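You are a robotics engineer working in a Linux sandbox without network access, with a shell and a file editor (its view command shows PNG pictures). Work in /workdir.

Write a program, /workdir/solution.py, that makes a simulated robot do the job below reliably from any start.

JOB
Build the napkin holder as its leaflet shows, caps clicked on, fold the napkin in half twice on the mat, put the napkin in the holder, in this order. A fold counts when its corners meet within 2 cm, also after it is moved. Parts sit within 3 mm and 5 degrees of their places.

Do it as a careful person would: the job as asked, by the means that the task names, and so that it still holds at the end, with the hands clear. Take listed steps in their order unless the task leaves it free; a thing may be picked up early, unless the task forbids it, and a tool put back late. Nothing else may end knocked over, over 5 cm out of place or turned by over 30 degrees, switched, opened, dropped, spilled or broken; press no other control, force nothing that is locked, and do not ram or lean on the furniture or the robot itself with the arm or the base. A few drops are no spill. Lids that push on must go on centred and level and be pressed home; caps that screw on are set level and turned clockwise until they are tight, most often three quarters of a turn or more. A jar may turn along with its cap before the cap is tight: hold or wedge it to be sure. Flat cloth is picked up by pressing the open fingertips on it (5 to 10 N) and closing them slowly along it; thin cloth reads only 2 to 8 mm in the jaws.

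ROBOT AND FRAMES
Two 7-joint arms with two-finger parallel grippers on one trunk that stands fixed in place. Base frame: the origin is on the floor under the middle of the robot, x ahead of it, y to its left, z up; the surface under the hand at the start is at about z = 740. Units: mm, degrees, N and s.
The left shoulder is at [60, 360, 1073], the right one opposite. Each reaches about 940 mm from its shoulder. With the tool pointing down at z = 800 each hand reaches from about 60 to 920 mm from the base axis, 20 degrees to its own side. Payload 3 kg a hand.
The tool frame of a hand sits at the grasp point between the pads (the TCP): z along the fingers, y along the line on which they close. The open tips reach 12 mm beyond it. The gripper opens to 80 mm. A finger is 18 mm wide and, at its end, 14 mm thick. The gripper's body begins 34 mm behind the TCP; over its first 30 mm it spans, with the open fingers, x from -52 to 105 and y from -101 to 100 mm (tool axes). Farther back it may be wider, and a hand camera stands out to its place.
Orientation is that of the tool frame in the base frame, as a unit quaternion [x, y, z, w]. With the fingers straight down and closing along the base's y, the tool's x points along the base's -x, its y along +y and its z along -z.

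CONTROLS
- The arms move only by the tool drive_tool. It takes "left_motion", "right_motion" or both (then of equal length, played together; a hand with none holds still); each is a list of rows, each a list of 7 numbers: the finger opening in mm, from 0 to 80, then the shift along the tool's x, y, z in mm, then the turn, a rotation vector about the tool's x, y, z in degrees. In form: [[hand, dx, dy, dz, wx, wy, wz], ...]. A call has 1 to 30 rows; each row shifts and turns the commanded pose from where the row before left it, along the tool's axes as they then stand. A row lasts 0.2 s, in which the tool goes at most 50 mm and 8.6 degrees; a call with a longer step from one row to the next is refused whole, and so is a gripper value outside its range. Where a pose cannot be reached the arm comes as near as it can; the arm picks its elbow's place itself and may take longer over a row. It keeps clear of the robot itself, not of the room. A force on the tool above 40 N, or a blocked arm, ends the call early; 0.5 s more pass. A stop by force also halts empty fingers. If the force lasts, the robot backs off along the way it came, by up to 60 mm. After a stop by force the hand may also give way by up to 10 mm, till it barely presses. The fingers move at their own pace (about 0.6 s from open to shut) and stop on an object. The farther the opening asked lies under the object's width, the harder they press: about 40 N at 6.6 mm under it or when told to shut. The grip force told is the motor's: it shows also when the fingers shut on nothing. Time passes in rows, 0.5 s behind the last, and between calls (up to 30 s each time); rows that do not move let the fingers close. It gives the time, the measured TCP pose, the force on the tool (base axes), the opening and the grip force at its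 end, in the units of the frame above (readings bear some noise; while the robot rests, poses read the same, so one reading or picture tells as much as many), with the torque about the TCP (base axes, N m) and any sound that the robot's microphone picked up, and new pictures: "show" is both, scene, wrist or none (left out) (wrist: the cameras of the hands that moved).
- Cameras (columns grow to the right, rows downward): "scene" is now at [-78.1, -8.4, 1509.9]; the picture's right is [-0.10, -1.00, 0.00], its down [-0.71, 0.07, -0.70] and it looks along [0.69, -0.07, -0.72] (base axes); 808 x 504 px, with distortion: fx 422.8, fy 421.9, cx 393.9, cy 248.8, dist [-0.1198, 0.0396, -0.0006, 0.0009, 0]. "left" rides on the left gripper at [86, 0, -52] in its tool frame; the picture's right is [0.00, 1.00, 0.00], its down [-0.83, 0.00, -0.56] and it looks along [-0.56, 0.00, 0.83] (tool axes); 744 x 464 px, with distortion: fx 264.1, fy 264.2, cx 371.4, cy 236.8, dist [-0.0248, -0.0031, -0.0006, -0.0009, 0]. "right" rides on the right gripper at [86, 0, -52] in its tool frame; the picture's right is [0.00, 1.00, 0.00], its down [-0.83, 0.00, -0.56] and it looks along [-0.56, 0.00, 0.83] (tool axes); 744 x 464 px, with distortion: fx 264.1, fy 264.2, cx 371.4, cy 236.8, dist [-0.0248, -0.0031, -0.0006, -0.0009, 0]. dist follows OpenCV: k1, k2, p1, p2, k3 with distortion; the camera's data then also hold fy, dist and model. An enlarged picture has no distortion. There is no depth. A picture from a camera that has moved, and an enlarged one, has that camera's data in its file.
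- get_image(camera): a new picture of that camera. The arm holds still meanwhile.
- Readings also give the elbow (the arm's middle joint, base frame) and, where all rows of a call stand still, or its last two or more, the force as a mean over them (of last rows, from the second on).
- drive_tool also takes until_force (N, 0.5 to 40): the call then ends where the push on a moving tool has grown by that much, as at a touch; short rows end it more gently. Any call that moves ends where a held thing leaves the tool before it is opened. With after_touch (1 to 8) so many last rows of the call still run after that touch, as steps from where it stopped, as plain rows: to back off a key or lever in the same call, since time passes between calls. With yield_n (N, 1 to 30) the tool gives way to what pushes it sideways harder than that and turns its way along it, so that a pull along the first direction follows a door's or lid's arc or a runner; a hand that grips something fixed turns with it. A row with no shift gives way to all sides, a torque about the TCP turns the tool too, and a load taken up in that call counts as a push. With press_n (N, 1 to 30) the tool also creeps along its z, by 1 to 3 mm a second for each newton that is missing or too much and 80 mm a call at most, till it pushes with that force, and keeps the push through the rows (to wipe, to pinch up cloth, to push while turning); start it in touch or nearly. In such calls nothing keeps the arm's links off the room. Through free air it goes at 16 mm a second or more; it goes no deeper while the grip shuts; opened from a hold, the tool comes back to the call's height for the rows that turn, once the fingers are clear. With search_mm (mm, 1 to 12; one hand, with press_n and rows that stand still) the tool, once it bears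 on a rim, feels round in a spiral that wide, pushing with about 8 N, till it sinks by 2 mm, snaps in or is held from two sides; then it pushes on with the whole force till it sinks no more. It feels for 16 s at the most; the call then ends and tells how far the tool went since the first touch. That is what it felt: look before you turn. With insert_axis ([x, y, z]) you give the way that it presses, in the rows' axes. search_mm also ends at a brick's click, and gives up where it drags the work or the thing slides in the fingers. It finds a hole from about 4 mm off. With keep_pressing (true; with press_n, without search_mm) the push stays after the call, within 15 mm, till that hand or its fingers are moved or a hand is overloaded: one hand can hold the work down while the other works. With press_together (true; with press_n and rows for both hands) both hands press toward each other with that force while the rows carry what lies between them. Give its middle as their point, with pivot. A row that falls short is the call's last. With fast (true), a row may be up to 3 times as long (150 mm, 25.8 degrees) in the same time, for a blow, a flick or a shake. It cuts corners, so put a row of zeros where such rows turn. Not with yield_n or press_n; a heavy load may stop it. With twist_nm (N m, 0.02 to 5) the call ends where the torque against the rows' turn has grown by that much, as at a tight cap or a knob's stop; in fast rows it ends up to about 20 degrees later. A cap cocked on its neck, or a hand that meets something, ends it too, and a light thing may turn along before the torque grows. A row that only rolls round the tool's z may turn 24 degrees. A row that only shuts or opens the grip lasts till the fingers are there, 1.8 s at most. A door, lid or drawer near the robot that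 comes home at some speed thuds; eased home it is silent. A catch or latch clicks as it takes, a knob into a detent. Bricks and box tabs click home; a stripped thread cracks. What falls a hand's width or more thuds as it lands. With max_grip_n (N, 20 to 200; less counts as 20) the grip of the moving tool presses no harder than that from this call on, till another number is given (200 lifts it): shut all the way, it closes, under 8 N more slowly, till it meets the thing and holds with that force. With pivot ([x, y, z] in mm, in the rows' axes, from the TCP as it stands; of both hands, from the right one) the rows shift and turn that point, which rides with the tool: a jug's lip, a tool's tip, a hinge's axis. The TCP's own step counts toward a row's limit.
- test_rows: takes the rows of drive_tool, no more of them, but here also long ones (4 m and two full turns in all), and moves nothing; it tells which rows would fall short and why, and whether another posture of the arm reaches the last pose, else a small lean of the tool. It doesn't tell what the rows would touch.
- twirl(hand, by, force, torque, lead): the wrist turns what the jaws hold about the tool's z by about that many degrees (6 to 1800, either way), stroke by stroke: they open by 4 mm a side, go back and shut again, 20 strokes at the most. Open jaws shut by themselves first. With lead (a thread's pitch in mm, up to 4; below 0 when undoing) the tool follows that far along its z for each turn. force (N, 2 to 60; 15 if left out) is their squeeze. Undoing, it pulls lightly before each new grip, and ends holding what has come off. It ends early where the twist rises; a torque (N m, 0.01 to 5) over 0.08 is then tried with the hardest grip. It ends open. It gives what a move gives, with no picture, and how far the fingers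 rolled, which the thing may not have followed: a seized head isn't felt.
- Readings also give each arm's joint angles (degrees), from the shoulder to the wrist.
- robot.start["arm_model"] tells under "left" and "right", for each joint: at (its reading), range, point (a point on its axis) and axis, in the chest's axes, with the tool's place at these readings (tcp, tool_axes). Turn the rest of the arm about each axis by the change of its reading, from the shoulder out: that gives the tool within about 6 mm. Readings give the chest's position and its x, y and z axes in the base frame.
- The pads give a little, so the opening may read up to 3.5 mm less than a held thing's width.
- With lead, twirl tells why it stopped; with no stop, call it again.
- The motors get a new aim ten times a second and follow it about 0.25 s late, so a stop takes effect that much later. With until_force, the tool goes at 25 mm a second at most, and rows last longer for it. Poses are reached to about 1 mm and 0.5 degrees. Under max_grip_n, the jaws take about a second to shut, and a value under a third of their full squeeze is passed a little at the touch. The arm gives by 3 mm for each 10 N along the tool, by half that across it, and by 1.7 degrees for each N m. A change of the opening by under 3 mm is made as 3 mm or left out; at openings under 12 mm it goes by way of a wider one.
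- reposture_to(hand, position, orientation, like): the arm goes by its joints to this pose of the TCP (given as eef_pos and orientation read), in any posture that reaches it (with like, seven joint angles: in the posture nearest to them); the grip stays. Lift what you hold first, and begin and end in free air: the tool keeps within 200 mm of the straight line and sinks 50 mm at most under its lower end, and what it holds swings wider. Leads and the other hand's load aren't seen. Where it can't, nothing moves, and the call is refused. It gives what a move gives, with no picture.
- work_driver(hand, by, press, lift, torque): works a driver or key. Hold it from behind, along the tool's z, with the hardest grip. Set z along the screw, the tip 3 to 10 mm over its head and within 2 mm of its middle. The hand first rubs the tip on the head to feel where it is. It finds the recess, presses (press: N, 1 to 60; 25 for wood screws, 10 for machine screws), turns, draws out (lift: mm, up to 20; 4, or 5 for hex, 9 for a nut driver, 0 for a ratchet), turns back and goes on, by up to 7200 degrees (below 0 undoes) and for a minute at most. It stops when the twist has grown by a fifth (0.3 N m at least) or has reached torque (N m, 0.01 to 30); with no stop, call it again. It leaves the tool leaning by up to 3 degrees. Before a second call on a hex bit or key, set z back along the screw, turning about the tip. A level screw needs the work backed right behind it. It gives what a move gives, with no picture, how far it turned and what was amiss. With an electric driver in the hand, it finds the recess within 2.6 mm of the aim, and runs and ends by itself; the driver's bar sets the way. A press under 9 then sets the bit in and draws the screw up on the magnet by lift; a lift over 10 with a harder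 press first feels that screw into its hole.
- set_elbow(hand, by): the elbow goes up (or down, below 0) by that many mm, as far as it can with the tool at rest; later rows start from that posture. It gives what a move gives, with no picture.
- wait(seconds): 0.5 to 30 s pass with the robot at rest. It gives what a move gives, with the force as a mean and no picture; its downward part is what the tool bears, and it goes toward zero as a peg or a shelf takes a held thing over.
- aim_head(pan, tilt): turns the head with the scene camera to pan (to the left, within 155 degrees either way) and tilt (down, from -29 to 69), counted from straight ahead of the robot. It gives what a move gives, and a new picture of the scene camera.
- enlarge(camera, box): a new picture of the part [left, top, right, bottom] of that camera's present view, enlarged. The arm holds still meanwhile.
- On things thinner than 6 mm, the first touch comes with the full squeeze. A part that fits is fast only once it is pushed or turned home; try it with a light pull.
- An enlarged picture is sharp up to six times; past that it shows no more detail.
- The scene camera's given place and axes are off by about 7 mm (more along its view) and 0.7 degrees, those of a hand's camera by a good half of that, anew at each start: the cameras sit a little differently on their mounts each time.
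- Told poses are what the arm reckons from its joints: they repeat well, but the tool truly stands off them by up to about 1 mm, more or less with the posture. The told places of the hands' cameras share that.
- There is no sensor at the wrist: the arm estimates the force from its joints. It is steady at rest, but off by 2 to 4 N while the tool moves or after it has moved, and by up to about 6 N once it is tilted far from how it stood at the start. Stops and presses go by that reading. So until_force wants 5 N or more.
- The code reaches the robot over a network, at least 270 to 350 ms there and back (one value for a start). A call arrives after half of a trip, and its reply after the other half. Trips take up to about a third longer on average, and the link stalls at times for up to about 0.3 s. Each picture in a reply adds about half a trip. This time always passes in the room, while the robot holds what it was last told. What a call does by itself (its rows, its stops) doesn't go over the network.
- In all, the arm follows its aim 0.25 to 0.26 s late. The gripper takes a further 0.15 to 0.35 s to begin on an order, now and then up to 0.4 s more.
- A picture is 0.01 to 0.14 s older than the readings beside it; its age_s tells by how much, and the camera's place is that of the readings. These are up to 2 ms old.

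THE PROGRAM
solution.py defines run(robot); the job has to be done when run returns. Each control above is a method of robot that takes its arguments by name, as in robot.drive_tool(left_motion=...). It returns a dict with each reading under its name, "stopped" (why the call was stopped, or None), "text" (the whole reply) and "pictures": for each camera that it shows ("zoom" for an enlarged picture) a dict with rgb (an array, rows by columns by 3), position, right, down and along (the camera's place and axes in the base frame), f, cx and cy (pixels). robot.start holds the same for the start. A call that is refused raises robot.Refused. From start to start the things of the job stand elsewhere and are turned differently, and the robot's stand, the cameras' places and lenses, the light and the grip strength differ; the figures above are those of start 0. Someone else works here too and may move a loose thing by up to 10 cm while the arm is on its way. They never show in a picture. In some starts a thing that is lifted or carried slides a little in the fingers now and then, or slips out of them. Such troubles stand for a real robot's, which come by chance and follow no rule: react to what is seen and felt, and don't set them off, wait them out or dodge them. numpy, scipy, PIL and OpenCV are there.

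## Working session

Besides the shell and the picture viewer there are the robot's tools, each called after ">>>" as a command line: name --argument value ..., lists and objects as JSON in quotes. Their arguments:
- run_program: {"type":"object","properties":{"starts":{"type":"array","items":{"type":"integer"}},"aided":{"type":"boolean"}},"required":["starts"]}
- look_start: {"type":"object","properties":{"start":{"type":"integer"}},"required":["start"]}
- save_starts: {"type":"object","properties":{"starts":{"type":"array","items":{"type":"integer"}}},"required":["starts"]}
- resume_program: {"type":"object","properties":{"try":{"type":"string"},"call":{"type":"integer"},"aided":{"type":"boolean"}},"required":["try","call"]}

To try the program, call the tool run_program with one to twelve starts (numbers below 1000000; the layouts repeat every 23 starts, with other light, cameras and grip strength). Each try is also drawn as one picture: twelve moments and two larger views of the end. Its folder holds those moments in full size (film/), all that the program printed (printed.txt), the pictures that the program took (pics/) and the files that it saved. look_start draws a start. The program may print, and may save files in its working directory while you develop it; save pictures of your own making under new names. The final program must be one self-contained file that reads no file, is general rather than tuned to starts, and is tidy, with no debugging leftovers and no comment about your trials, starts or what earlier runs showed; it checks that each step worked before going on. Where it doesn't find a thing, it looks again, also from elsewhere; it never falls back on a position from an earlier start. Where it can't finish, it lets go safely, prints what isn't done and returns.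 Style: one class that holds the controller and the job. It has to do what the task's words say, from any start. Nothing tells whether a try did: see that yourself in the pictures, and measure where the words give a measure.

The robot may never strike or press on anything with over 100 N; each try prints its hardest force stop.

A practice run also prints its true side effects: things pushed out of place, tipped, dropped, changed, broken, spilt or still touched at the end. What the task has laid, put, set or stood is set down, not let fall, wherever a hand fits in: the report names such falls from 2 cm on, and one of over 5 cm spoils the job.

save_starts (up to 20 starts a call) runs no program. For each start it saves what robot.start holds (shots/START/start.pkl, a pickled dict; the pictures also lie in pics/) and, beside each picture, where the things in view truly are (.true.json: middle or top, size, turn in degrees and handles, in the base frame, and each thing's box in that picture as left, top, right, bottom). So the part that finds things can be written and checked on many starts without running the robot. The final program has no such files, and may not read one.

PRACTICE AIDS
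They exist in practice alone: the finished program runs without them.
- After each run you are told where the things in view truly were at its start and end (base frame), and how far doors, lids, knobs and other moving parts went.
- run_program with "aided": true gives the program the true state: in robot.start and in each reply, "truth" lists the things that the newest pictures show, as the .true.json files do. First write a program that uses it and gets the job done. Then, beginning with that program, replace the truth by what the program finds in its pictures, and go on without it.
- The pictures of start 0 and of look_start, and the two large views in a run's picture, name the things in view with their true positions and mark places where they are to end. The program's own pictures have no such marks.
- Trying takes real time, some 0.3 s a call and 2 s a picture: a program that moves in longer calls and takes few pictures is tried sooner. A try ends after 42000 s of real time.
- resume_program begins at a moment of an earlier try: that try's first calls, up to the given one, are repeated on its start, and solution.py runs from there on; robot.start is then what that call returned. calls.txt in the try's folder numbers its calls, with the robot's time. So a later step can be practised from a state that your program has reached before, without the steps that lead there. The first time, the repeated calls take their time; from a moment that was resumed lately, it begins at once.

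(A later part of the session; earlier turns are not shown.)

```bash
cd /workdir && cat src/34_napkin.py src/39_run.py
```

```text
    # ------------------------------------------------------------ the napkin

    def see_napkin(self):
        """Measures the napkin's corners from above, and the first time also the mat."""
        for attempt in range(2):
            if self.napkin is None or attempt:
                spotted = (find_napkin(masked(view, grown(self.built_boxes(), 15)), (600, 200), (340, 480)) for view in self.overviews())
                self.napkin = next((found[0] for found in spotted if found), self.napkin)
            if self.napkin is None:
                break
            middle = self.napkin.mean(0)
            for view in self.views('left', middle - (40, 0, 0), heights=(1070,)):
                view = masked(view, grown(self.built_boxes(), 3))
                self.mat = find_mat(view) if self.mat is None else self.mat
                found = find_napkin(view, middle[:2], 330)
                if found and self.mat is not None:
                    self.napkin = found[0]
                    return found[1]
        raise Trouble("the napkin isn't found")

    def sheets(self):
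        """For each way to face the napkin: a frame in its middle with y along a mid line, and its half sizes."""
        for k in range(4):
            a, b, c, d = np.roll(self.napkin, k, 0)
            along, across = (b + c - a - d) / 2, (c + d - a - b) / 2
            yield frame(self.napkin.mean(0), spin(bearing(across) - 90)), norm(along) / 2, norm(across) / 2

    def room_for_cloth(self, outline):
        """How far an outline on the table keeps from the holder and from the table's rim."""
        points = (outline + (np.roll(outline, -1, 0) - outline) * np.linspace(0, 1, 7)[:-1, None, None]).reshape(-1, 3)
        holder = np.abs(apply(inverse(self.holder), points)[:, :2]).max(1).min() - BASE_HALF
        return min(holder, outline[:, 0].min() - TABLE_FRONT, self.mat[1, 3] + MAT_HALF + 100 - outline[:, 1].max())

    def plan_press(self, hand, spots, motions, obstacles):
        """The cost and pose for a hand to press on one of these spots, the first being best, and follow the motions."""
        options = []
        for (rank, spot), lean, yaw in itertools.product(enumerate(spots), (0, 10, 20, 28), range(-180, 180, 30)):
            pose = tool(at(spot, TABLE + 14 + 0.4 * lean), yaw, lean, bearing(spot - shoulder(hand)))
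            effort = max(strain(hand, motion @ pose) for motion in (motions[0], motions[-1]))
            options.append((rank + lean / 5 + effort / 5 + abs(twist(hand, motions[len(motions) // 2] @ pose)) / 100, pose))
        return cheapest(options, lambda pose: max(crowding(motion @ pose, 20, obstacles) + strain(hand, motion @ pose) / 50
                                                  for motion in motions), enough=4)

    def plan_pinch(self, pinch):
        """Where to pinch the next crease, and how to slide the napkin first if the hands can't get at it.
        Returns the crease's frame, half the distance of the hands, and the hands' ways for sliding or None."""
        obstacles, options = self.obstacles(), []
        room = min(self.room_for_cloth(self.napkin), 12) - 2
        for sheet, length, width in self.sheets():
            for angle in range(-100, 101, 10):
                yaw = wrap(yaw_of(sheet) + angle)
                if (width > length) == bool(self.folds) or abs(yaw) > 50:
                    continue
                for dx, dy in itertools.product(range(-300, 61, 20), range(-120, 121, 20)):
                    distance = pair_distance(frame(sheet[:3, 3] + (dx, dy, 0), spin(yaw)), width - INSET)
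                    effort = 3 + abs(angle) / 15 + np.hypot(dx, dy) / 60 + (max(0, distance - 735) / 15) ** 2
                    if distance < 765:
                        options.append(((yaw / 25) ** 2 + effort * any((angle, dx, dy)),
                                        dict(sheet=sheet, length=length, width=width, angle=angle, shift=vec(dx, dy, 0))))

        def extra_cost(option):
            sheet, length, width = option['sheet'], option['length'], option['width']
            motions = slide(sheet[:3, 3], option['shift'], option['angle'])
            cost = pair_cost(hand_pair(motions[-1] @ sheet, width - INSET, 13), pinch.opening, obstacles)
            if cost == np.inf or not (option['angle'] or option['shift'].any()):
                return cost
            if any(self.room_for_cloth(apply(motion, self.napkin)) < room for motion in motions):
                return np.inf
            option['ways'] = {}
            for hand in HANDS:
                if self.folds:
                    end = np.sign(sheet[1, 0]) * SIDE[hand]
                    spots = [(end * (length - inset), 0, 0) for inset in (30, 55)]
                else:
                    spots = [(25 - length, SIDE[hand] * (width - inset), 0) for inset in (25, 55, 85)]
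                effort, pose = self.plan_press(hand, apply(sheet, spots), motions, obstacles)
                if pose is None:
                    return np.inf
                cost, option['ways'][hand] = cost + effort, [motion @ pose for motion in motions]
            return cost

        _, option = cheapest(options, extra_cost, enough=6)
        if option is None:
            corner, middle = min(self.napkin, key=lambda corner: corner[0]), self.napkin.mean(0)
            motions = slide(middle, vec(min(380 - corner[0], -20), np.clip(self.mat[1, 3] + 30 - middle[1], -80, 80), 0), 0)
            _, pose = self.plan_press('left', [corner + 40 * unit(middle - corner)], motions, obstacles)
            if pose is None or corner[0] < 340:
                raise Trouble("the hands can't get at the napkin")
            return None, None, {'left': [motion @ pose for motion in motions]}
        return option['sheet'], option['width'] - INSET, option.get('ways')

    def hover_over_napkin(self, poses, opening):
        """Brings the hands over these poses. Returns whether the napkin still lies where it was measured."""
        self.grip = dict.fromkeys(HANDS, float(opening))
        self.travel({hand: raised(pose, HOVER + 15) for hand, pose in poses.items()})
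        others = {hand: moved_boxes(self.pose(other), hand_boxes(opening)) for hand, other in zip(HANDS, HANDS[::-1])}
        return all(napkin_lies_at(masked(self.look(hand), grown(self.built_boxes() + others[hand], 5)), self.napkin) for hand in poses)

    def drag(self, ways):
        """Slides the napkin with the fingertips pressed on it."""
        if not self.hover_over_napkin({hand: way[0] for hand, way in ways.items()}, 20):
            return
        self.move({hand: [shifted(way[0], (0, 0, 25)), shifted(way[0], (0, 0, 3))] for hand, way in ways.items()}, step=20)
        self.hold_still(ways, 5, press_n=4)
        self.drive({hand: [raised(pose, self.pose(hand)[2, 3]) for pose in way[1:]] for hand, way in ways.items()}, step=20, press_n=4)
        self.napkin = apply(ways['left'][-1] @ inverse(ways['left'][0]), self.napkin)
        self.rise(HANDS, 860)

    def path_cost(self, release, half, way, pinch, obstacles):
        return max(pair_cost(hand_pair(release, half, height, way * ahead), 80 if height < 25 and not ahead else 26, obstacles)
                   for ahead, height in pinch.path + pinch.sweep)

    def plan_stow(self, half, way):
        """The cost and the frame for releasing the napkin in the holder, with its free edge to this side."""
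        obstacles = self.obstacles()
        obstacles = obstacles[obstacles[:, 2] > TABLE + FLOOR + 10]
        releases = [self.holder @ frame((0, 0, FLOOR), spin(yaw)) @ frame((-way * sum(CARRY.span) / 2, 0, 0)) for yaw in range(0, 360, 90)]
        release = min(releases, key=lambda release: abs(yaw_of(release)))
        return max(pair_cost(hand_pair(release, half, height, way * ahead), 26, obstacles) for ahead, height in CARRY.path + CARRY.sweep), release

    def plan_lay(self, half, pinch):
        """Where on the mat to release the folded napkin, to which side of the hands it is to lie, and its outline there."""
        obstacles, options = self.obstacles(), []
        near, far = pinch.span
        for way, yaw in itertools.product((1, -1), range(-50, 51, 10)):
            later = min(self.plan_stow(half, way)[0], 100) + (yaw / 30) ** 2 if pinch is SECOND_FOLD else ((abs(yaw) - 25) / 20) ** 2
            for x, y in itertools.product(range(-130, 131, 10), repeat=2):
                release = frame(apply(self.mat, (x, y, 0)), spin(yaw)) @ frame((-way * (near + far) / 2, 0, 0))
                outline = apply(release, [(way * ahead, way * side * (half + INSET), 0) for ahead, side in ((near, -1), (far, -1), (far, 1), (near, 1))])
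                overhang = np.abs(apply(inverse(self.mat), outline)[:, :2]).max() - MAT_HALF
                distance = pair_distance(release, half, -way * 15)
                if overhang < 25 and (distance < 762 or pinch is FIRST_FOLD):
                    cost = (max(0, overhang + 8) / 6) ** 2 + (max(0, distance - 740) / 15) ** 2 + distance / 200
                    cost += (max(0, pair_distance(release, half, way * pinch.path[0][0]) - 760) / 40) ** 2
                    options.append((later + cost, (release, way, outline)))

        def extra_cost(option):
            release, way, outline = option
            trail = outline + np.outer((0, 1, 1, 0), release[:3, 0] * way * (pinch.path[0][0] - far))
            room = self.room_for_cloth(trail)
            return np.inf if room < 12 else self.path_cost(release, half, way, pinch, obstacles) + (max(0, 35 - room) / 10) ** 2

        _, option = cheapest(options, extra_cost, enough=30)
        if option is None:
            raise Trouble('there is no room on the mat')
        return option

    def pinch_up(self, grip, half, pinch):
        """Presses the open jaws on the napkin and closes them slowly."""
        poses = hand_pair(grip, half, 16)
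        self.move({hand: [shifted(pose, (0, 0, 20)), pose] for hand, pose in poses.items()}, step=20, tolerance=2.5)
        steps = round(pinch.opening / 4.3)
        rows = [[opening] + [0] * 6 for opening in [pinch.opening] * 6 + np.linspace(pinch.opening, 0, steps + 1)[1:].tolist() + [0, 0]]
        self.call('drive_tool', left_motion=rows, right_motion=rows, press_n=pinch.force)
        self.grip = dict.fromkeys(HANDS, 0.0)

    def move_pair(self, stations, half, **options):
        """Takes both hands through stations of (frame on the table, ahead, height)."""
        pairs = [hand_pair(grip, half, height, ahead) for grip, ahead, height in stations]
        self.move({hand: [pair[hand] for pair in pairs] for hand in HANDS}, **options)

    def lift_cloth(self, grip, half, goal):
        """Lifts the pinched napkin till it hangs free, and carries it over the goal."""
        self.move_pair([(grip, 0, 110), (grip, 0, 250)], half, step=15, tolerance=6)
        motions = slide(grip[:3, 3], at(goal[:3, 3] - grip[:3, 3], 0), wrap(yaw_of(goal) - yaw_of(grip)))
        self.move_pair([(motion @ grip, 0, 250) for motion in motions[1:]], half, step=18, tolerance=6)

    def lay_cloth(self, release, half, way, pinch):
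        """Lowers the hanging napkin while drawing back, so that it lies down flat, and lets go."""
        path, sweep = ([(release, way * ahead, height) for ahead, height in part] for part in (pinch.path, pinch.sweep))
        self.move_pair(path[:1], half, step=15, tolerance=3)
        self.hold_still(HANDS, 3)
        self.move_pair(path[1:], half, step=12)
        self.set_grip(HANDS, 26)
        self.move_pair(sweep, half, step=8)
        self.rise(HANDS, 870)

    def fold(self):
        pinch = (FIRST_FOLD, SECOND_FOLD)[self.folds]
        for _ in range(6):
            self.see_napkin()
            grip, half, ways = self.plan_pinch(pinch)
            if ways:
                self.drag(ways)
            elif self.hover_over_napkin(hand_pair(grip, half, 0), pinch.opening):
                break
        else:
            raise Trouble("the napkin can't be brought within reach")
        release, way, outline = self.plan_lay(half, pinch)
        self.pinch_up(grip, half, pinch)
        self.lift_cloth(grip, half, release @ frame((way * pinch.path[0][0], 0, 0)))
        self.lay_cloth(release, half, way, pinch)
        self.napkin, self.crease = outline, -way * release[:3, 0]
        self.folds += 1

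    def stow(self):
        """Takes the folded napkin by its last crease and lays it into the holder."""
        for _ in range(4):
            self.see_napkin()
            sheet, length, width = max((s for s in self.sheets() if s[0][0, 0] > 0), key=lambda s: abs(s[0][:3, 0] @ self.crease))
            half, way = max(width - INSET, 66), -np.sign(sheet[:3, 0] @ self.crease)
            grip = sheet @ frame((-way * (length - 22), 0, 0))
            if self.hover_over_napkin(hand_pair(grip, half, 0), CARRY.opening):
                break
        _, release = self.plan_stow(half, way)
        self.pinch_up(grip, half, CARRY)
        self.lift_cloth(grip, half, release @ frame((way * CARRY.path[0][0], 0, 0)))
        self.lay_cloth(release, half, way, CARRY)
        self.stowed = True

    def run(self):
        try:
            self.survey()
            self.build()
        except (Trouble, self.robot.Refused) as trouble:
            print('Not finished:', trouble)
        self.park(*HANDS)


def run(robot):
    NapkinJob(robot).run()
```

```bash
cd /workdir && cat src/32_build.py src/27_find.py
```

```text
    # ------------------------------------------------------------ building the holder

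    def plan_panel(self, colour, sides):
        """The hand, panel, grasp and seat that leave the most room."""
        options = []
        for panel in (pose for name, pose in self.loose_panels if name == colour):
            obstacles = self.obstacles(but=panel)
            for hand, lean in itertools.product(HANDS, (0, 12, -12)):
                grasp = tool((-19, 0, 32), 0, lean)

                def cost(pose):
                    effort = strain(hand, pose @ grasp)
                    return effort + crowding(pose @ grasp, 16, obstacles) / 10 if effort < np.inf else effort
                ends = [frame((0, 0, 0), spin(yaw)) for yaw in (0, 180)]
                source = min((panel @ end for end in ends), key=cost)
                side, seat = min(((side, slot_frame(side) @ end) for side in sides for end in ends),
                                 key=lambda pair: cost(self.holder @ pair[1]))
                total = cost(source) + cost(self.holder @ seat) + abs(lean) / 2
                options.append((total, hand, source, grasp, side, seat))
        total, *best = min(options, key=lambda option: option[0])
        if total == np.inf:
            raise Trouble(f'no {colour} panel can be brought to its slot')
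        return best

    def slot_in(self, hand, held, locate_held, seat):
        """Rolls the panel so that one bottom edge leads, slides that edge into both slots, rights the panel and
        lowers it. The loose holder gives way to the panel and so lines up with it."""
        inward = np.sign(apply(inverse(self.holder @ seat), shoulder(hand))[1])
        edge = frame((0, inward * PANEL_THICK / 2, 0))

        def entering(along, aside, depth, roll):
            lead = frame((along, inward * aside, POST_TOP - FLOOR - depth), turn((-inward * roll, 0, 0)))
            return seat @ lead @ inverse(edge)

        above = entering(0, 0.8, -9, 15)
        held, holder = self.line_up(hand, held, panel_box, locate_held, above)
        self.settle(hand, holder @ above @ inverse(held), 0.7)
        stages = [(0, 0.8, -2, 15), (0, 0.8, 2.2, 15), (3, 0.8, 2.6, 15), (3, 0.8, 2.6, 15), (-3, 0.8, 3, 15), (-3, 0.8, 3, 15),
                  (-1.5, 3, 3.6, 15), (-1.5, 5, 4.2, 15), (-1.5, 5, 4.5, 10), (-1.5, 4.5, 7, 4), (-1.5, 4.5, 12, 0)]
        self.move({hand: [holder @ entering(*stage) @ inverse(held) for stage in stages]}, step=1.5, tolerance=10)
        home = (holder @ seat @ inverse(held))[2, 3]
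        self.drive({hand: [raised(self.pose(hand), home - 1.5)]}, step=4, until_force=10)
        if self.pose(hand)[2, 3] > home + 2:
            raise Misfit("the panel doesn't go into its slots")

    def regrip_panel(self, hand, grasp, seat):
        """Stands the held panel on the holder's floor, which levels it, and takes it anew."""
        yaw = yaw_of(self.holder @ seat)
        yaw = min((yaw - 25, yaw + 25), key=lambda y: strain(hand, frame(at(self.holder[:3, 3], TABLE), spin(y)) @ grasp))
        panel = self.set_down(hand, inverse(grasp), yaw, 11)
        self.loosen(hand, 14)
        self.move({hand: [panel @ grasp]}, step=3)
        view = self.look(hand)
        panel, support = track(dict(view, covered=view['body']), panel_outline(whole=True), panel, (10, 2, 0.5, 1))
        if support > 0.8:
            self.move({hand: [levelled(panel, TABLE + FLOOR) @ grasp]}, step=3, tolerance=1.5)
        held = inverse(self.pose(hand)) @ levelled(panel, TABLE + FLOOR)
        self.take(hand, (3, 8))
        return held

    def fit_panel(self, colour, sides):
        def locate(view, pose):
            pose, support = track(view, panel_outline(), pose, (6, 4, 0.5, 1.5))
            if support < 0.8 or panel_colour(view, pose) != colour:
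                raise Trouble(f"the {colour} panel isn't where it was")
            return levelled(pose, TABLE + RACK_FLOOR)

        def locate_held(view, pose):
            pose, support = track(dict(view, covered=view['body']), panel_outline(whole=True), pose, (1.2, 0.8, 1, 0.4), tilt=0.4)
            if support < 0.8:
                raise Misfit(f'the {colour} panel has shifted in the fingers')
            return pose

        self.find_panel(colour)
        hand, source, grasp, side, seat = self.plan_panel(colour, sides)
        held = self.pick(hand, source, locate, grasp, 18, (3, 8))
        for _ in range(5):
            try:
                self.slot_in(hand, held, locate_held, seat)
                break
            except Misfit:
                held = self.regrip_panel(hand, grasp, seat)
        else:
            self.set_down(hand, held, yaw_of(self.holder @ seat) + 25, 8)
            self.let_go(hand, 20)
            raise Trouble(f"the {colour} panel doesn't go into its slots")
        self.let_go(hand, 20)
        self.seated.add(side)

    def plan_cap(self):
        """The hand, cap, grasp and seat to go on with, chosen so that the other caps find a place too."""
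        corners = sorted(set(range(4)) - self.capped)
        styles = list(itertools.product(HANDS, (0, 12, -12, 22, -22)))

        def best_way(hand, lean, place, obstacles):
            grasp = tool((0, 0, 14.3 + abs(lean) / 9), 0, lean)
            poses = [frame(place, spin(yaw)) for yaw in range(-180, 180, 15)]
            efforts = sorted((strain(hand, pose @ grasp) + abs(twist(hand, pose @ grasp) - 45) / 200, k) for k, pose in enumerate(poses))
            best = (np.inf, poses[0], grasp)
            for effort, k in efforts:
                if effort < best[0]:
                    best = min(best, (effort + crowding(poses[k] @ grasp, 34, obstacles), poses[k], grasp), key=lambda way: way[0])
            return best

        picks, places = {}, {}
        for index, cap in enumerate(self.loose_caps):
            obstacles = self.obstacles(but=cap)
            picks.update({(index, style): best_way(*style, cap[:3, 3], obstacles) for style in styles})
        leaflet = self.obstacles()
        leaflet = leaflet[leaflet[:, 2] > TABLE + PEG_TOP + 1]
        for corner, style in itertools.product(corners, styles):
            places[corner, style] = best_way(*style, (self.holder @ cap_frame(corner))[:3, 3], leaflet)

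        def pairing(index, corner):
            cost, style = min((picks[index, s][0] + places[corner, s][0] + abs(s[1]) / 4, s) for s in styles)
            return min(cost, 1000), index, corner, style
        count = min(len(corners), len(self.loose_caps))
        plans = [[pairing(*pair) for pair in zip(indices, order)] for indices in itertools.combinations(range(len(self.loose_caps)), count)
                 for order in itertools.permutations(corners, count)]
        cost, index, corner, style = min(min(plans, key=lambda steps: sum(step[0] for step in steps)), default=(1000,) * 4)
        if cost >= 1000:
            raise Trouble('no cap can be brought to a post')
        _, source, grasp = picks[index, style]
        return style[0], source, grasp, corner, inverse(self.holder) @ places[corner, style][1]

    def fit_cap(self):
        def locate(view, pose):
            caps = self.caps_in(view, pose[:2, 3], 30)
            if not caps:
                raise Trouble("the cap isn't where it was")
            return frame(min((cap[:3, 3] for cap in caps), key=lambda place: norm(place - pose[:3, 3])), pose[:3, :3])

        def locate_held(view, pose):
            return pose

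        self.see_caps()
        hand, source, grasp, corner, seat = self.plan_cap()
        held = self.pick(hand, source, locate, grasp, 34, (17, 24))
        held[1, 3] = 0
        try:
            clicked = self.set_on_peg(hand, held, locate_held, seat)
        except Misfit:
            self.set_down(hand, held, yaw_of(self.holder @ seat), 6)
            self.let_go(hand, 34)
            raise
        self.let_go(hand, 34)
        self.capped.add(corner)
        if not clicked:
            self.click_on(hand, corner)

    def set_on_peg(self, hand, held, locate_held, seat):
        """Lowers the held cap over the peg with a light push. Returns whether it clicked already."""
        for offset in (0, 1.5, -1.5, 0, 3, -3):
            above = seat @ frame((offset, 0, 13))
            held, holder = self.line_up(hand, held, cap_box, locate_held, above)
            self.settle(hand, holder @ above @ inverse(held), 0.7)
            home = (holder @ seat @ inverse(held))[2, 3]
            reply = self.drive({hand: [raised(self.pose(hand), home - 1.5)]}, step=1.5, until_force=7)
            if self.pose(hand)[2, 3] < home + 3.5:
                return 'snap' in str(reply.get('heard'))
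            self.rise([hand], 850)
        raise Misfit("the cap doesn't go over its peg")

    def click_on(self, hand, corner):
        """Presses on the cap's top with the shut fingertips till it clicks."""
        for force in (28, 33):
            top = apply(self.holder @ cap_frame(corner), (0, 0, CAP_HIGH))
            touching = leaning(hand, top, yaw_and_lean(self.pose(hand))[0]) @ frame((0, 0, -12))
            self.grip[hand] = 0.0
            self.travel({hand: shifted(touching, (0, 0, 30))})
            if self.track_holder(self.look(hand)) is None or norm(apply(self.holder @ cap_frame(corner), (0, 0, CAP_HIGH)) - top) > 4:
                self.measure_holder(hand)
                continue
            push = unit(touching[:3, 2] + (0, 0, -1))
            self.move({hand: [shifted(touching, (0, 0, 8))]}, step=8)
            reply = self.drive({hand: [touching, shifted(touching, push * (0.3 * force + 3))]}, step=1.2, until_force=force)
            self.rise([hand], 850)
            if 'snap' in str(reply.get('heard')):
                return
        raise Trouble("the cap doesn't click on")

    def persist(self, step, done, tries):
        """Repeats a step till it is done."""
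        while not done():
            try:
                step()
            except Trouble as trouble:
                print(f'{trouble}')
                tries -= 1
                if not tries:
                    raise
                self.rise(HANDS, TRAVEL)

    def build(self):
        for colour, sides in (('blue', {1, 3}), ('white', {0, 2})):
            self.persist(lambda: self.fit_panel(colour, sides - self.seated), lambda: sides <= self.seated, 3)
        self.persist(self.fit_cap, lambda: len(self.capped) == 4, 3)


# ---------------------------------------------------------------- finding things

def bar_kernel(length, width, yaw, step, offset=(0, 0), radius=None):
    """A filter that averages over a turned rectangle of a plan."""
    cells = np.arange(-round((radius or length * 0.75) / step), round((radius or length * 0.75) / step) + 1) * step
    local = np.stack(np.broadcast_arrays(cells[:, None], cells[None]), -1) @ spin(yaw)[:2, :2] - offset
    weight = np.clip((vec(length, width) / 2 - np.abs(local)) / step + 0.5, 0, 1).prod(-1)
    return np.float32(weight / weight.sum())


def smooth(image, kernel):
    return cv2.filter2D(np.float32(image), -1, kernel, borderType=cv2.BORDER_CONSTANT)


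def find_square(places, within, around, side, yaws, least):
    """The pose of the square on a plan that gathers most of one score within it and of another around it."""
    step, best = norm(places[1, 0] - places[0, 0]), (least, None)
    for yaw in yaws:
        inner, outer = (bar_kernel(size, size, yaw, step, radius=0.85 * side) for size in (side, side + 40))
        ring = np.maximum(outer - inner * outer.max() / inner.max(), 0)
        score = smooth(within, inner) + smooth(around, ring / ring.sum())
        index = np.unravel_index(score.argmax(), score.shape)
        best = max(best, (score[index], frame(at(places[index], TABLE), spin(yaw))), key=lambda pair: pair[0])
    return best[1]


def find_holder(view):
    """The wooden square of the holder's base, roughly, or None."""
    places, tint, seen = plan(view, TABLE + FLOOR, (600, -100), (330, 620), 5)
    wood, ground = has_colour(tint, 'wood') & seen, has_colour(tint, 'table', 'mat') & seen
    return find_square(places, wood * 1.0 - ground, ground * 0.5 - wood, 2 * BASE_HALF, range(-45, 45, 3), 0.35)


def find_mat(view):
    """The mat, which the napkin may cover in part, or None."""
    places, tint, seen = plan(view, TABLE, (700, 200), (380, 560), 4)
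    mat, table = has_colour(tint, 'mat') & seen, has_colour(tint, 'table') & seen
    return find_square(places, mat * 2.0 - table, table * 0.5 - mat, 2 * MAT_HALF, range(-6, 7, 2), 0.4)


def napkin_plan(view, middle, half):
    """The places of a plan of the view, which of them the napkin covers, and which of them are seen."""
    places, tint, seen = plan(view, TABLE + 2, middle, half, 1.5)
    labels, count = ndimage.label(ndimage.binary_opening(has_colour(tint, 'white', 'check', 'blue') & seen, iterations=3))
    checks = np.bincount(labels[has_colour(tint, 'check')], minlength=count + 2)[1:]
    return places, ndimage.binary_fill_holes(labels == 1 + checks.argmax()) & (checks.max() > 200), seen


def sides_of(corners):
    return zip(corners, np.roll(corners, -1, 0))


def find_napkin(view, middle, half):
    """The four corners of the napkin's outline, counterclockwise, and the share of its rim that lies on
    straight sides between them. None if the view doesn't show all four sides."""
    places, cloth, seen = napkin_plan(view, middle, half)
    rim = places[cloth & ~ndimage.binary_erosion(cloth) & ndimage.binary_erosion(seen, iterations=6)]
    if len(rim) < 100:
        return None
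    corners = np.c_[cv2.boxPoints(cv2.minAreaRect(np.float32(rim[:, :2]))), np.full(4, TABLE)]
    for tolerance in (25, 12, 6, 4):
        lines, straight = [], np.zeros(len(rim), bool)
        for a, b in sides_of(corners):
            along, aside, _ = apply(inverse(frame(a, spin(bearing(b - a)))), rim).T
            straight |= np.abs(aside) < tolerance
            near = rim[(np.abs(aside) < tolerance) & (along > tolerance) & (along < norm(b - a) - tolerance)]
            if len(near) < 15:
                return None
            dx, dy, x, y = cv2.fitLine(np.float32(near[:, :2]), cv2.DIST_L1, 0, 0.01, 0.01).ravel()
            lines.append(np.cross((x, y, 1), (dx, dy, 0)))
        meetings = np.cross(np.roll(lines, 1, 0), lines)
        corners[:, :2] = meetings[:, :2] / meetings[:, 2:]
    return corners, straight.mean()


def napkin_lies_at(view, corners):
    """Whether the part of the napkin's rim that this view shows is where these corners put it."""
    places, cloth, seen = napkin_plan(view, corners.mean(0)[:2], 260)
    depth = np.min([(places - a) @ heading(bearing(b - a) + 90) for a, b in sides_of(corners)], axis=0)
    band = seen & (np.abs(depth) > 4) & (np.abs(depth) < 12) & (norm(places[..., :2] - view['tool'][:2, 3]) < 200)
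    return np.mean(cloth[band] == (depth[band] > 0)) > 0.88


def grain_runs_along_x(view, holder):
    cells = np.arange(-80.0, 81, 2)
    floor = apply(holder, np.stack(np.broadcast_arrays(cells[:, None], cells[None], FLOOR), -1))
    shade = cv2.GaussianBlur(sample(view['tint'], project(view, floor))[..., 2], (0, 0), 1.5)
    return np.abs(np.diff(shade.mean(0))).mean() > np.abs(np.diff(shade.mean(1))).mean()


def find_panels(view, colour, middle, half):
    """Rough poses of the panels of one colour that stand in the rack: long, thin, bright strips."""
    step = 1.5
    places, tint, seen = plan(view, TABLE + RACK_FLOOR + PANEL_HIGH, middle, half, step)
    light = np.exp(tint[..., 2] - np.median(tint[..., 2][seen])) if seen.any() else seen * 0.0
    image = np.float32(np.where(has_colour(tint, colour), light, 0.4 * np.minimum(light, 1.2)) * seen)
    size = max(image.shape)
    best, best_yaw = np.zeros(image.shape, np.float32), np.zeros(image.shape)
    for yaw in np.arange(-90, 90, 1.5):
        to_turned = cv2.getRotationMatrix2D((image.shape[1] / 2, image.shape[0] / 2), -yaw, 1)
        to_turned[:, 2] += (size - vec(*image.shape[::-1])) / 2
        turned = cv2.blur(cv2.warpAffine(image, to_turned, (size, size)), (3, 1))
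        ridge = np.clip(turned - np.maximum(np.roll(turned, 5, 1), np.roll(turned, -5, 1)), -0.2, 0.5)
        quarter = cv2.blur(ridge, (1, 33))
        score = cv2.blur(ridge, (1, 137)) / 2 + np.min([np.roll(quarter, k, 0) for k in (-50, -17, 17, 50)], 0) / 2
        score = cv2.warpAffine(score, to_turned, image.shape[::-1], flags=cv2.INTER_LINEAR | cv2.WARP_INVERSE_MAP)
        best_yaw[score > best] = yaw
        best = np.maximum(best, score)
    found = []
    for index in peaks(best, 0.16, 4):
        pose = frame(at(places[index], TABLE + RACK_FLOOR), spin(best_yaw[index]))
        if all(np.any(np.abs(apply(inverse(other), pose[:3, 3])[:2]) > (150, 22)) for other in found):
            found.append(pose)
    return found


def find_caps(view, middle, half):
    """Rough places of round white things of a cap's size on the table."""
    step = 1.5
    places, tint, seen = plan(view, TABLE + CAP_HIGH / 2, middle, half, step)
    white = has_colour(tint, 'white', 'check') & seen
    cells = np.arange(-16, 17) * step
    radius = np.hypot(cells[:, None], cells[None])
    core, ring = np.float32(radius < 9), np.float32((radius > 16) & (radius < 22))
    score = smooth(white, core / core.sum()) - smooth(white | ~seen, ring / ring.sum())
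    score = cv2.GaussianBlur(score, (0, 0), 1.5)
    return [frame(at(places[index], TABLE)) for index in peaks(score, 0.4, 18 / step)]


def find_leaflet(view, beyond):
    """The foot of what stands behind the work, as a frame with x pointing away from the robot, or None."""
    step = 2
    places, tint, seen = plan(view, TABLE, (beyond[0] + 170, beyond[1]), (170, 200), step)
    standing = ndimage.minimum_filter1d(~has_colour(tint, 'table', 'mat') & seen, 25, axis=0, origin=-12)
    first = standing.argmax(0)
    columns = np.flatnonzero(standing.any(0) & has_colour(tint[first - 4, np.arange(len(first))], 'table') & (first > 4))
    feet = places[first[columns], columns]
    if len(feet) < 30:
        return None
    feet = feet[np.abs(feet[:, 0] - np.median(feet[:, 0])) < 6]
    if len(feet) < 20:
        return None
    slope = np.clip(np.polyfit(feet[:, 1], feet[:, 0], 1)[0], -0.05, 0.05)
    return frame(feet.mean(0), spin(-np.degrees(slope)))


def panel_colour(view, pose):
    """Whether the top of the panel at this pose is blue or white; None if neither."""
    strip = apply(pose, [[(x, 0, PANEL_HIGH) for x in np.linspace(-95, 95, 40)]])
    pixels = project(view, strip)
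    seen = inside(view, pixels, 2) & (sample(view['covered'], pixels) < 0.5)
    tint = sample(view['tint'], pixels)[seen]
    return next((name for name in ('blue', 'white') if len(tint) > 8 and has_colour(tint, name).mean() > 0.6), None)


def stands_out_white(view, pose):
    """How much whiter it is within a cap's outline than just around it."""
    rim = project(view, apply(pose, cap_outline(apply(inverse(pose), view['camera'][:3, 3]))[0]))
    rings = rim.mean(0) + (rim - rim.mean(0)) * vec(0.3, 0.7, 1.3, 1.5)[:, None, None]
    white = has_colour(sample(view['tint'], rings), 'white', 'check')
    return white[:2].mean() - white[2:].mean() if inside(view, rim).all() else 0.0
```

```bash
cd /workdir && cat dev/spy.py dev/nap.py dev/q.py dev/xl.py dev/xm.py dev/x24.py dev/x21.py dev.sh mk.sh; cat tools/ex.py tools/ex2.py tools/allv.py
```

```text
# ---- development spy
import sys as _sys, pickle as _pickle, traceback as _tb, time as _time
np.set_printoptions(precision=2, suppress=True, linewidth=220)
_LOG = []; _JOB = []; _TXT = open('spy.txt', 'w')
def note(*a): print('#%d' % len(_LOG), *a, file=_TXT, flush=True)
class Spy:
    def __init__(s, r): s._r = r; s.start = r.start; s.Refused = r.Refused; s.truth = r.start.get('truth')
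    def __getattr__(s, name):
        def f(**k):
            r = getattr(s._r, name)(**k)
            st = [fr.name for fr in _tb.extract_stack()[:-1] if fr.name not in ('call', '<genexpr>', '<lambda>', 'run', '<module>', 'persist')]
            d = {a: b for a, b in r.items() if a != 'pictures'}
            d['cams'] = {c: {a: b for a, b in p.items() if a != 'rgb'} for c, p in (r.get('pictures') or {}).items()}
            d['state'] = _pickle.dumps({a: b for a, b in vars(_JOB[0]).items() if a not in ('robot', 'reading', 'dev') and not callable(b)})
            _LOG.append((name, k, d, st[-4:]))
            if r.get('truth'): s.truth = r['truth']
            hs = [h for h in HANDS if h + '_motion' in k or k.get('camera') == h]
            o = ' '.join('%s=%s' % (a, b) for a, b in k.items() if 'motion' not in a and a != 'insert_axis')
            note('>'.join([x for x in st if x not in ('drive', 'move', 'look', 'hold_still')][-2:]), o, *['%s %s w%.1f F%s' % (h[0], r[h + '_eef_pos'], r[h + '_width'], np.round(r[h + '_contact_force']).astype(int).tolist()) for h in hs if h + '_eef_pos' in r], *(['STOP', r['stopped']] if r.get('stopped') else []), *(['HEARD', r['heard']] if r.get('heard') else []))
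            return r
        return f
_track = track
def track(view, outline, pose, spans, tilt=0.0):
    P, sup = _track(view, outline, pose, spans, tilt)
    caller = _sys._getframe(1).f_code.co_name
    if caller not in ('caps_in', 'see_panels'):
        e = inverse(pose) @ P; note('   track', caller, 'sup %.2f' % sup, 'step', np.r_[e[:3, 3], rotvec_of(e[:3, :3])])
    return P, sup
_Trouble_init = Trouble.__init__
def _ti(self, *a): Exception.__init__(self, *a); note('   TROUBLE', *a)
Trouble.__init__ = _ti
def run(robot):
    job = NapkinJob(Spy(robot)); _pickle.dump({a: b for a, b in robot.start.items() if a != 'pictures'}, open('start.pkl', 'wb'))
    _JOB.append(job)
    try:
        (main if 'main' in globals() else NapkinJob.run)(job)
    except Exception:
        print(_tb.format_exc()[-900:])
    _pickle.dump(_LOG, open('log.pkl', 'wb'))
    print('calls', len(_LOG), 'time %.0f' % job.reading['time'])
def restore(job, run, call):
    L = _pickle.load(open('/workdir/runs/%s/log.pkl' % run, 'rb')); vars(job).update(_pickle.loads(L[call - 1][2]['state']))
def things(job, name): return [t for t in job.robot.truth if t['name'] == name and 'centre' in t]
def nap_truth(job, tag, rel=False):
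    t = things(job, 'napkin')
    if not t: return note('  NAP', tag, 'unseen')
    t = t[0]; C = np.array(t['own_corners'])
    D = [norm(C[i] - C[j]) for i, j in ((0, 1), (1, 2), (2, 3), (3, 0), (0, 2), (1, 3))]
    if rel:
        l, r = job.pose('left')[:3, 3], job.pose('right')[:3, 3]
        C = apply(inverse(frame(at((l + r) / 2, TABLE), spin(bearing(l - r) - 90))), C)
        tag += ' h%d w%.1f/%.1f' % (l[2] - TABLE, job.width('left'), job.width('right'))
    note('  NAP', tag, ' '.join('%d,%d,%d' % tuple(np.round(c)) for c in C), 'top', int(t['top_z'] - TABLE), 'D', np.round(D).astype(int))
    return C
def peek(job, tag):
    job.call('get_image', camera='scene'); return nap_truth(job, tag, True)
def watch(job):
    see = job.see_napkin
    def see_napkin():
        s = see(); note('  SEEN straight %.2f' % s, 'sides', [round(norm(b - a)) for a, b in sides_of(job.napkin)]); nap_truth(job, 'see%d' % job.folds); return s
    job.see_napkin = see_napkin
    obstacles = job.obstacles
    def obs(but=None):
        keep = job.seated, job.capped; job.seated = job.capped = {0, 1, 2, 3}
        r = obstacles(but); job.seated, job.capped = keep; return r
    job.obstacles = obs
def hands_frame(job):
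    l, r = job.pose('left')[:3, 3], job.pose('right')[:3, 3]
    return frame(at((l + r) / 2, TABLE), spin(bearing(l - r) - 90)), norm(l - r) / 2
def both(job, grip, half, path, step=15, **k):
    return job.drive({h: [hand_pair(grip, half, z, a)[h] for a, z in path] for h in HANDS}, step=step, **k)
def shot(job, h='right', box=(172, 150, 572, 430)): job.call('enlarge', camera=h, box=list(box))
def variant():
    import fcntl
    with open('/workdir/dev/queue.txt', 'r+') as f:
        fcntl.flock(f, fcntl.LOCK_EX); L = f.read().split('\n'); f.seek(0); f.truncate(); f.write('\n'.join(L[1:]))
    note('VARIANT', L[0]); return eval('dict(%s)' % L[0]), L[0]
def result(*a):
    with open('/workdir/dev/results.txt', 'a') as f: print(*a, file=f)
NEW = {'68b': ('118_start68', 75), '69b': ('118_start69', 56)}
STATES = {83: 62, 69: 63, 70: 65, 68: 65, 89: 72, 71: 52, 81: 61, 74: 51}
I = lambda a: np.round(a).astype(int)
def corners(job, g):
    job.call('get_image', camera='scene'); t = things(job, 'napkin')[0]; job.top = t['top_z'] - TABLE; return apply(inverse(g), np.array(t['own_corners'], float))
def jaws(job, gs, F, hands=HANDS):
    r = job.call('drive_tool', **{h + '_motion': [[float(g)] + [0] * 6 for g in gs] for h in hands}, **({'press_n': F} if F else {})); job.grip.update(dict.fromkeys(hands, float(gs[-1])))
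    if r['stopped']: job.stops = getattr(job, 'stops', '') + ' STOP(%s)' % r['stopped'][:25]
    return r
def pair(job, grip, half, path, step=15, **k):
    """path of (ahead, height[, pitch]); pitch > 0 lowers the finger on the +x side"""
    def pose(h, a, z, p=0):
        P = hand_pair(grip, half, z, a)[h]; return frame(P[:3, 3], turn(grip[:3, 1] * p) @ P[:3, :3])
    return job.drive({h: [pose(h, *s) for s in path] for h in HANDS}, step=step, **k)
def ramp(a, b, rate=4.2): return list(np.linspace(a, b, max(1, round(abs(a - b) / rate)) + 1)[1:])
def tilt(job, grip): return ' '.join('%.2f' % np.degrees(-job.pose(h)[2, 1] * np.sign(job.pose(h)[:3, 1] @ grip[:3, 0])) for h in HANDS)
def begin():
    v, name = variant(); job = _JOB[0]; restore(job, *(('031_start%d' % v['s'], STATES[v['s']]) if v['s'] in STATES else NEW[v['s']])); base, half = hands_frame(job); C = corners(job, base)
    free = np.sign(C[0, 1]); i1, i2 = v.get('ins', (17, 17)); half = (166 - i1 - i2) / 2
    a, b = C[C[:, 0] > C[:, 0].mean()].mean(0), C[C[:, 0] < C[:, 0].mean()].mean(0)
    grip = base @ frame(at((a + b) / 2, 0), spin(bearing(a - b))) @ frame((v.get('dx', 0), -free * (i1 + half), 0))
    return v, name, grip, half, 'left' if free > 0 else 'right'
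def spread(Z): return max(norm(a - b) for a in Z for b in Z)
def lays(job, half, tests, fh, way=1):
    g = frame((450, 235, TABLE))
    for n, (pitch, kind) in enumerate(tests):
        P = lambda path, s: pair(job, g, half, [(a, z, -p) for a, z, p in path], s)
        P([(200, 220, pitch)], 20); job.hold_still(HANDS, 4); Z = corners(job, g); h = job.pose('left')[2, 3] - TABLE - Z[:, 2]; job.call('enlarge', camera=fh, box=[222, 200, 522, 398])
        H = float(np.median(h)); e = min(pitch, 22)
        path = {'long': [(H + 123, H + 2, pitch), (H + 53, H - 20, pitch), (H - 17, H - 38, pitch), (85, 85, min(pitch, 45)), (30, 40, e), (0, 24, e)],
                'short': [(H + 22, H + 7, pitch), (H - 23, H - 20, pitch), (85, 85, min(pitch, 45)), (30, 40, e), (0, 24, e)]}[kind]
        P([(path[0][0], 205, pitch), path[0]], 20); job.hold_still(HANDS, 4); P(path[1:], 12); Z = corners(job, g)
        result('   ', pitch, kind, 'H', I(h), 'lay', I(Z[:, 0]), I(Z[:, 1]), 'e%d' % spread(Z), 'w', job.width('left'), job.width('right'))
        if n + 1 < len(tests): P([(60, 110, e), (110, 210, e)], 20)
def one(job, hands, grip, half, z, p=0.2, step=5):
    def pose(h):
        P = hand_pair(grip, half, z, 0)[h]; return frame(P[:3, 3], turn(grip[:3, 1] * p) @ P[:3, :3])
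    job.drive({h: [pose(h)] for h in hands}, step=step)
def press2(job, ends, F, n=None, pre=2):
    n = n or max(1, round(max(abs(job.grip[h] - e) for h, e in ends.items()) / 4.2))
    rows = {h + '_motion': [[float(g)] + [0] * 6 for g in [job.grip[h]] * pre + list(np.linspace(job.grip[h], e, n + 1)[1:]) + [e]] for h, e in ends.items()}
    r = job.call('drive_tool', **rows, press_n=F, keep_pressing=True); job.grip.update({h: float(e) for h, e in ends.items()})
    if r['stopped']: job.stops = getattr(job, 'stops', '') + ' STOP(%s)' % r['stopped'][:25]
def rolled(grip, half, fh, alpha, z, ahead=0, dzc=0):
    P = hand_pair(grip, half, z, ahead); c = P[fh][:3, 3]; M = frame(c, turn(-SIDE[fh] * alpha * grip[:3, 0])) @ frame(-c)
    return {h: M @ (p if h == fh else shifted(p, (0, 0, dzc))) for h, p in P.items()}
def go(job, list_, step=10, hands=HANDS): return job.drive({h: [P[h] for P in list_] for h in hands}, step=step)
def finish(job, half, fh, grip, v, dz=0):
    R = lambda g, a, z: rolled(g, half, fh, 0, z, a, dz)
    go(job, [R(grip, 0, 200)], 15); g = frame((440, 235, TABLE)); go(job, [R(g, 200, 190)], 20); job.hold_still(HANDS, 4); Z = corners(job, g); h = job.pose(fh)[2, 3] - TABLE - Z[:, 2]; H = float(np.median(h))
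    job.call('enlarge', camera=fh, box=[172, 230, 572, 455])
    path = [(H + 100, H + 2), (H + 40, H - 18), (H - 17, H - 38), (70, 72), (30, 36), (0, 20)]
    go(job, [R(g, path[0][0], 185), R(g, *path[0])], 20); job.hold_still(HANDS, 4); go(job, [R(g, *p) for p in path[1:]], 12); L = corners(job, g)
    job.set_grip(HANDS, 26); dz = 0; go(job, [R(g, *p) for p in [(-40, 25), (-65, 45), (-65, 130)]], 8); Z = corners(job, g)
    result('    H', I(h), 'laid e%d' % spread(L), 'end', I(Z[:, 0]), I(Z[:, 1]), 'e%d' % spread(Z), 'top', job.top)
def hp(grip, half, h, z, lean=0, inward=0, p=0.2):
    P = hand_pair(grip, half - inward, z, 0)[h]; return frame(P[:3, 3], turn(-SIDE[h] * lean * grip[:3, 0]) @ turn(grip[:3, 1] * p) @ P[:3, :3])
def steps(job, grip, half, fh, text, out, F=7):
    ch = 'left' if fh == 'right' else 'right'; H = {'c': ch, 'f': fh}
    for s in text.split():
        k, *a = s.split(':'); a = [float(x) for x in a]
        if k == 'open': job.grip = {ch: a[0], fh: a[1]}; pair(job, grip, half, [(0, 35), (0, 19)], 25); one(job, HANDS, grip, half, 16); press2(job, dict(job.grip), F, pre=3)
        elif k == 'g': press2(job, {ch: a[0], fh: a[1]}, F)
        elif k == 'N': F = a[0]
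        elif k in 'CF': job.drive({H[k.lower()]: [hp(grip, half, H[k.lower()], *a)]}, step=6)
        elif k == 'CF2': job.drive({ch: [hp(grip, half, ch, *a[:3])], fh: [hp(grip, half, fh, *a[3:])]}, step=6)
        elif k[1:] == 'j': jaws(job, ramp(job.grip[H[k[0]]], a[0], 8) + [a[0]] * 2, 0, [H[k[0]]])
        elif k[1:] == 'g': press2(job, {H[k[0]]: a[0]}, F, pre=3)
        elif k[1:] == 'r': h = H[k[0]]; job.drive({h: [shifted(job.pose(h), (0, 0, 10))]}, step=5); jaws(job, [a[0]] * 3, 0, [h]); one(job, [h], grip, half, 16); press2(job, {h: a[0]}, F, pre=3)
        elif k == '?': out.append(I(corners(job, grip)[:, 0])); job.call('enlarge', camera=fh, box=[172, 230, 572, 455])
        else: raise ValueError(s)
def main(job):
    v, name, grip, half, fh = begin(); out = [name, '\n   ']; ch = 'left' if fh == 'right' else 'right'
    steps(job, grip, half, fh, v['do'], out); out += [job.width(fh), job.width(ch)]; result(*out, getattr(job, 'stops', ''))
    finish(job, half, fh, grip, v, v.get('dz', 0))
def press2(job, ends, F, n=None, pre=2):
    n = n or max(1, round(max(abs(job.grip[h] - e) for h, e in ends.items()) / 4.2))
    rows = {h + '_motion': [[float(g)] + [0] * 6 for g in [job.grip[h]] * pre + list(np.linspace(job.grip[h], e, n + 1)[1:]) + [e]] for h, e in ends.items()}
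    r = job.call('drive_tool', **rows, press_n=F, keep_pressing=True); job.grip.update({h: float(e) for h, e in ends.items()})
    if r['stopped']: job.stops = getattr(job, 'stops', '') + ' STOP(%s)' % r['stopped'][:25]
def finish(job, half, fh, ch, dz, grip, v):
    def P(path, step, g): job.drive({ch: [hand_pair(g, half, z + dz, a)[ch] for a, z in path], fh: [hand_pair(g, half, z, a)[fh] for a, z in path]}, step=step)
    P([(0, 110), (0, 200)], 18, grip); g = frame((440, 235, TABLE)); P([(200, 190)], 20, g); job.hold_still(HANDS, 4); Z = corners(job, g); h = job.pose(fh)[2, 3] - TABLE - Z[:, 2]; H = float(np.median(h))
    job.call('enlarge', camera=fh, box=[272, 230, 472, 455])
    path = [(H + 100, H + 2), (H + 40, H - 18), (H - 17, H - 38), (70, 72), (30, 36), (0, 20)]
    P([(path[0][0], 185), path[0]], 20, g); job.hold_still(HANDS, 4); P(path[1:], 12, g)
    if dz: job.drive({ch: [hand_pair(g, half, 22, -dz)[ch]]}, step=8)
    job.set_grip(HANDS, 26); dz = 0; P([(-40, 25), (-65, 45), (-65, 130)], 8, g); Z = corners(job, g)
    result('    H', I(h), 'end', I(Z[:, 0]), I(Z[:, 1]), 'e%d' % spread(Z), 'top', job.top)
def main(job):
    v, name, grip, half, fh = begin(); F = v.get('F', 7); op, gap = v.get('seed', (38, 14)); job.grip = dict.fromkeys(HANDS, float(op)); out = [name, '|']
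    ch = 'left' if fh == 'right' else 'right'
    def show(tag): out.extend([tag, I(corners(job, grip)[:, 0])]); v.get('pics') and job.call('enlarge', camera=fh, box=[172, 230, 572, 455])
    pair(job, grip, half, [(0, 35), (0, 19)], 25); one(job, HANDS, grip, half, 16)
    press2(job, {ch: gap, fh: gap}, F, pre=5)
    for h, o in ((ch, v['oc']), (fh, v['of'])):
        job.drive({h: [shifted(job.pose(h), (0, 0, 10))]}, step=5); jaws(job, [o] * 3, 0, [h]); one(job, [h], grip, half, 16); press2(job, {h: o}, F, pre=3)
    press2(job, {ch: 12, fh: max(12, v['of'] - v['oc'] + 12)}, F); show('mid')
    one(job, [ch], grip, half, 19); jaws(job, [0] * 3, 0, [ch])
    if v['lc']: one(job, [ch], grip, half, v['lc']); show('lift')
    if job.grip[fh] > 12: press2(job, {fh: 12}, F)
    one(job, [fh], grip, half, 18); jaws(job, [v.get('fin', 0)] * 3, 0, [fh])
    show('shut'); out += [job.width(fh), job.width(ch)]; result(*out, getattr(job, 'stops', ''))
    finish(job, half, fh, ch, (v['of'] - v['oc']) / 2, grip, v)
    for t in v.get('c', ()): carry(job, half, fh, **t)
def carry(job, half, fh, d=62, op=80, p=3, F=7, lift=0):
    g0 = frame((440, 235, TABLE)); Z = corners(job, g0); out = np.array(things(job, 'napkin')[0]['corners'], float); out = apply(inverse(g0), np.c_[out[:, :2], np.full(4, TABLE)])
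    a, b = sorted(sorted(out, key=lambda c: c[0])[:2], key=lambda c: c[1]); g = g0 @ frame(at((a + b) / 2, 0), spin(bearing(b - a) - 90)) @ frame((d - op / 2, 0, 0)); job.grip = dict.fromkeys(HANDS, float(op))
    Z0 = corners(job, g); shot = lambda: job.call('enlarge', camera=fh, box=[172, 230, 572, 455])
    pair(job, g, half, [(0, 60, -p), (0, 19, -p)], 25); pair(job, g, half, [(0, 17, -p)], 5); press2(job, dict.fromkeys(HANDS, d * 0.6), F, pre=5); shot()
    press2(job, dict.fromkeys(HANDS, 14), F); shot(); pair(job, g, half, [(0, 17 + lift)], 5); jaws(job, [0] * 3, 0); shot(); w = job.width('left'), job.width('right')
    pair(job, g, half, [(20, 110), (40, 200)], 18); g = g0; pair(job, g, half, [(200, 190)], 20); job.hold_still(HANDS, 4); Z = corners(job, g); h = job.pose(fh)[2, 3] - TABLE - Z[:, 2]; H = float(np.median(h))
    path = [(H + 100, H + 2), (H + 40, H - 18), (H - 17, H - 38), (70, 72), (30, 36), (0, 20)]
    pair(job, g, half, [(path[0][0], 185), path[0]], 20); job.hold_still(HANDS, 4); pair(job, g, half, path[1:], 12)
    job.set_grip(HANDS, 26); pair(job, g, half, [(-40, 25), (-65, 45), (-65, 130)], 8); Z = corners(job, g); job.call('enlarge', camera=fh, box=[122, 130, 622, 460])
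    result('    carry', d, op, p, 'len', I(Z0[:, 0].mean() + d - op / 2), w, 'H', I(h), 'end', I(Z[:, 0]), I(Z[:, 1]), 'e%d' % spread(Z), 'top', job.top, things(job, 'napkin')[0]['lies_open'])
#!/bin/bash
cd /workdir; cat src/*.py dev/spy.py "$@" > solution.py; python -m py_compile solution.py
#!/bin/bash
cat "$@" > /workdir/solution.py
"""ex.py cols width run... -> all enlarged pictures of these runs"""
from replay import *
cols,w=int(sys.argv[1]),int(sys.argv[2]); ims=[];names=[]
for r in sys.argv[3:]:
    d=glob.glob('/workdir/runs/%03d_*'%int(r))[0]; L=load_log(d)
    for n in [i+1 for i,l in enumerate(L) if l[0]=='enlarge']:
        ims.append(cv2.resize(pic(d,n,L),(w,int(w*0.66)),interpolation=cv2.INTER_AREA)); names.append('%s:%d'%(r,n))
sheet(ims,'/workdir/v/a.png',cols,1,names)
"""ex2.py width run... -> each enlarged picture, and under it the hands' part of the next scene picture"""
from replay import *
w=int(sys.argv[1]); rows=[]
for r in sys.argv[2:]:
    d=glob.glob('/workdir/runs/%03d_*'%int(r))[0]; L=load_log(d); A=[];B=[]
    for n in [i+1 for i,l in enumerate(L) if l[0]=='enlarge']:
        A.append(cv2.resize(pic(d,n,L),(w,int(w*0.6)),interpolation=cv2.INTER_AREA))
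        m=min((i+1 for i,l in enumerate(L) if l[0]=='get_image' and l[1]['camera']=='scene'),key=lambda m:abs(m-n-0.1)); c=L[m-1][2]['cams']['scene']; R=L[n-1][2]
        R=R if 'left_eef_pos' in R else L[m-1][2]
        k=max(i for i in range(n) if 'left_eef_pos' in L[i][2]) if any('left_eef_pos' in l[2] for l in L[:n]) else None
        p=(np.array(L[k][2]['left_eef_pos'])+L[k][2]['right_eef_pos'])/2-(0,0,50)-c['position']; z=p@c['along']; u=c['cx']+c['f']*(p@c['right'])/z; v=c['cy']+c['f']*(p@c['down'])/z; s=c['f']*190/z
        B.append(cv2.warpAffine(pic(d,m,L),np.float32([[w/2/s,0,w/2-u*w/2/s],[0,w/2/s,w*0.4-v*w/2/s]]),(w,int(w*0.8)),flags=cv2.INTER_CUBIC))
    rows+=[np.hstack(A),np.hstack(B)]
W=max(r.shape[1] for r in rows); cv2.imwrite('/workdir/v/a.png',np.vstack([np.pad(r,((0,0),(0,W-r.shape[1]),(0,0))) for r in rows])[...,::-1])
from replay import *
import re
for d in sorted(glob.glob('/workdir/runs/*')):
    n=int(d.split('/')[-1][:3])
    if n<int(sys.argv[1]) or n>int(sys.argv[2]): continue
    try: v=re.search('VARIANT (.*)',open(d+'/spy.txt').read()).group(1); L=load_log(d)
    except Exception: continue
    T=[t for l in L for t in (l[2].get('truth') or []) if t['name']=='napkin']
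    if not T: continue
    C=np.array(T[-1]['own_corners']); e=max(np.linalg.norm(a-b) for a in C for b in C)
    print(n,v[:70].replace(' ',''),'|',(C[:,0]-C[:,0].min()).astype(int).tolist(),'e%d'%e)
```

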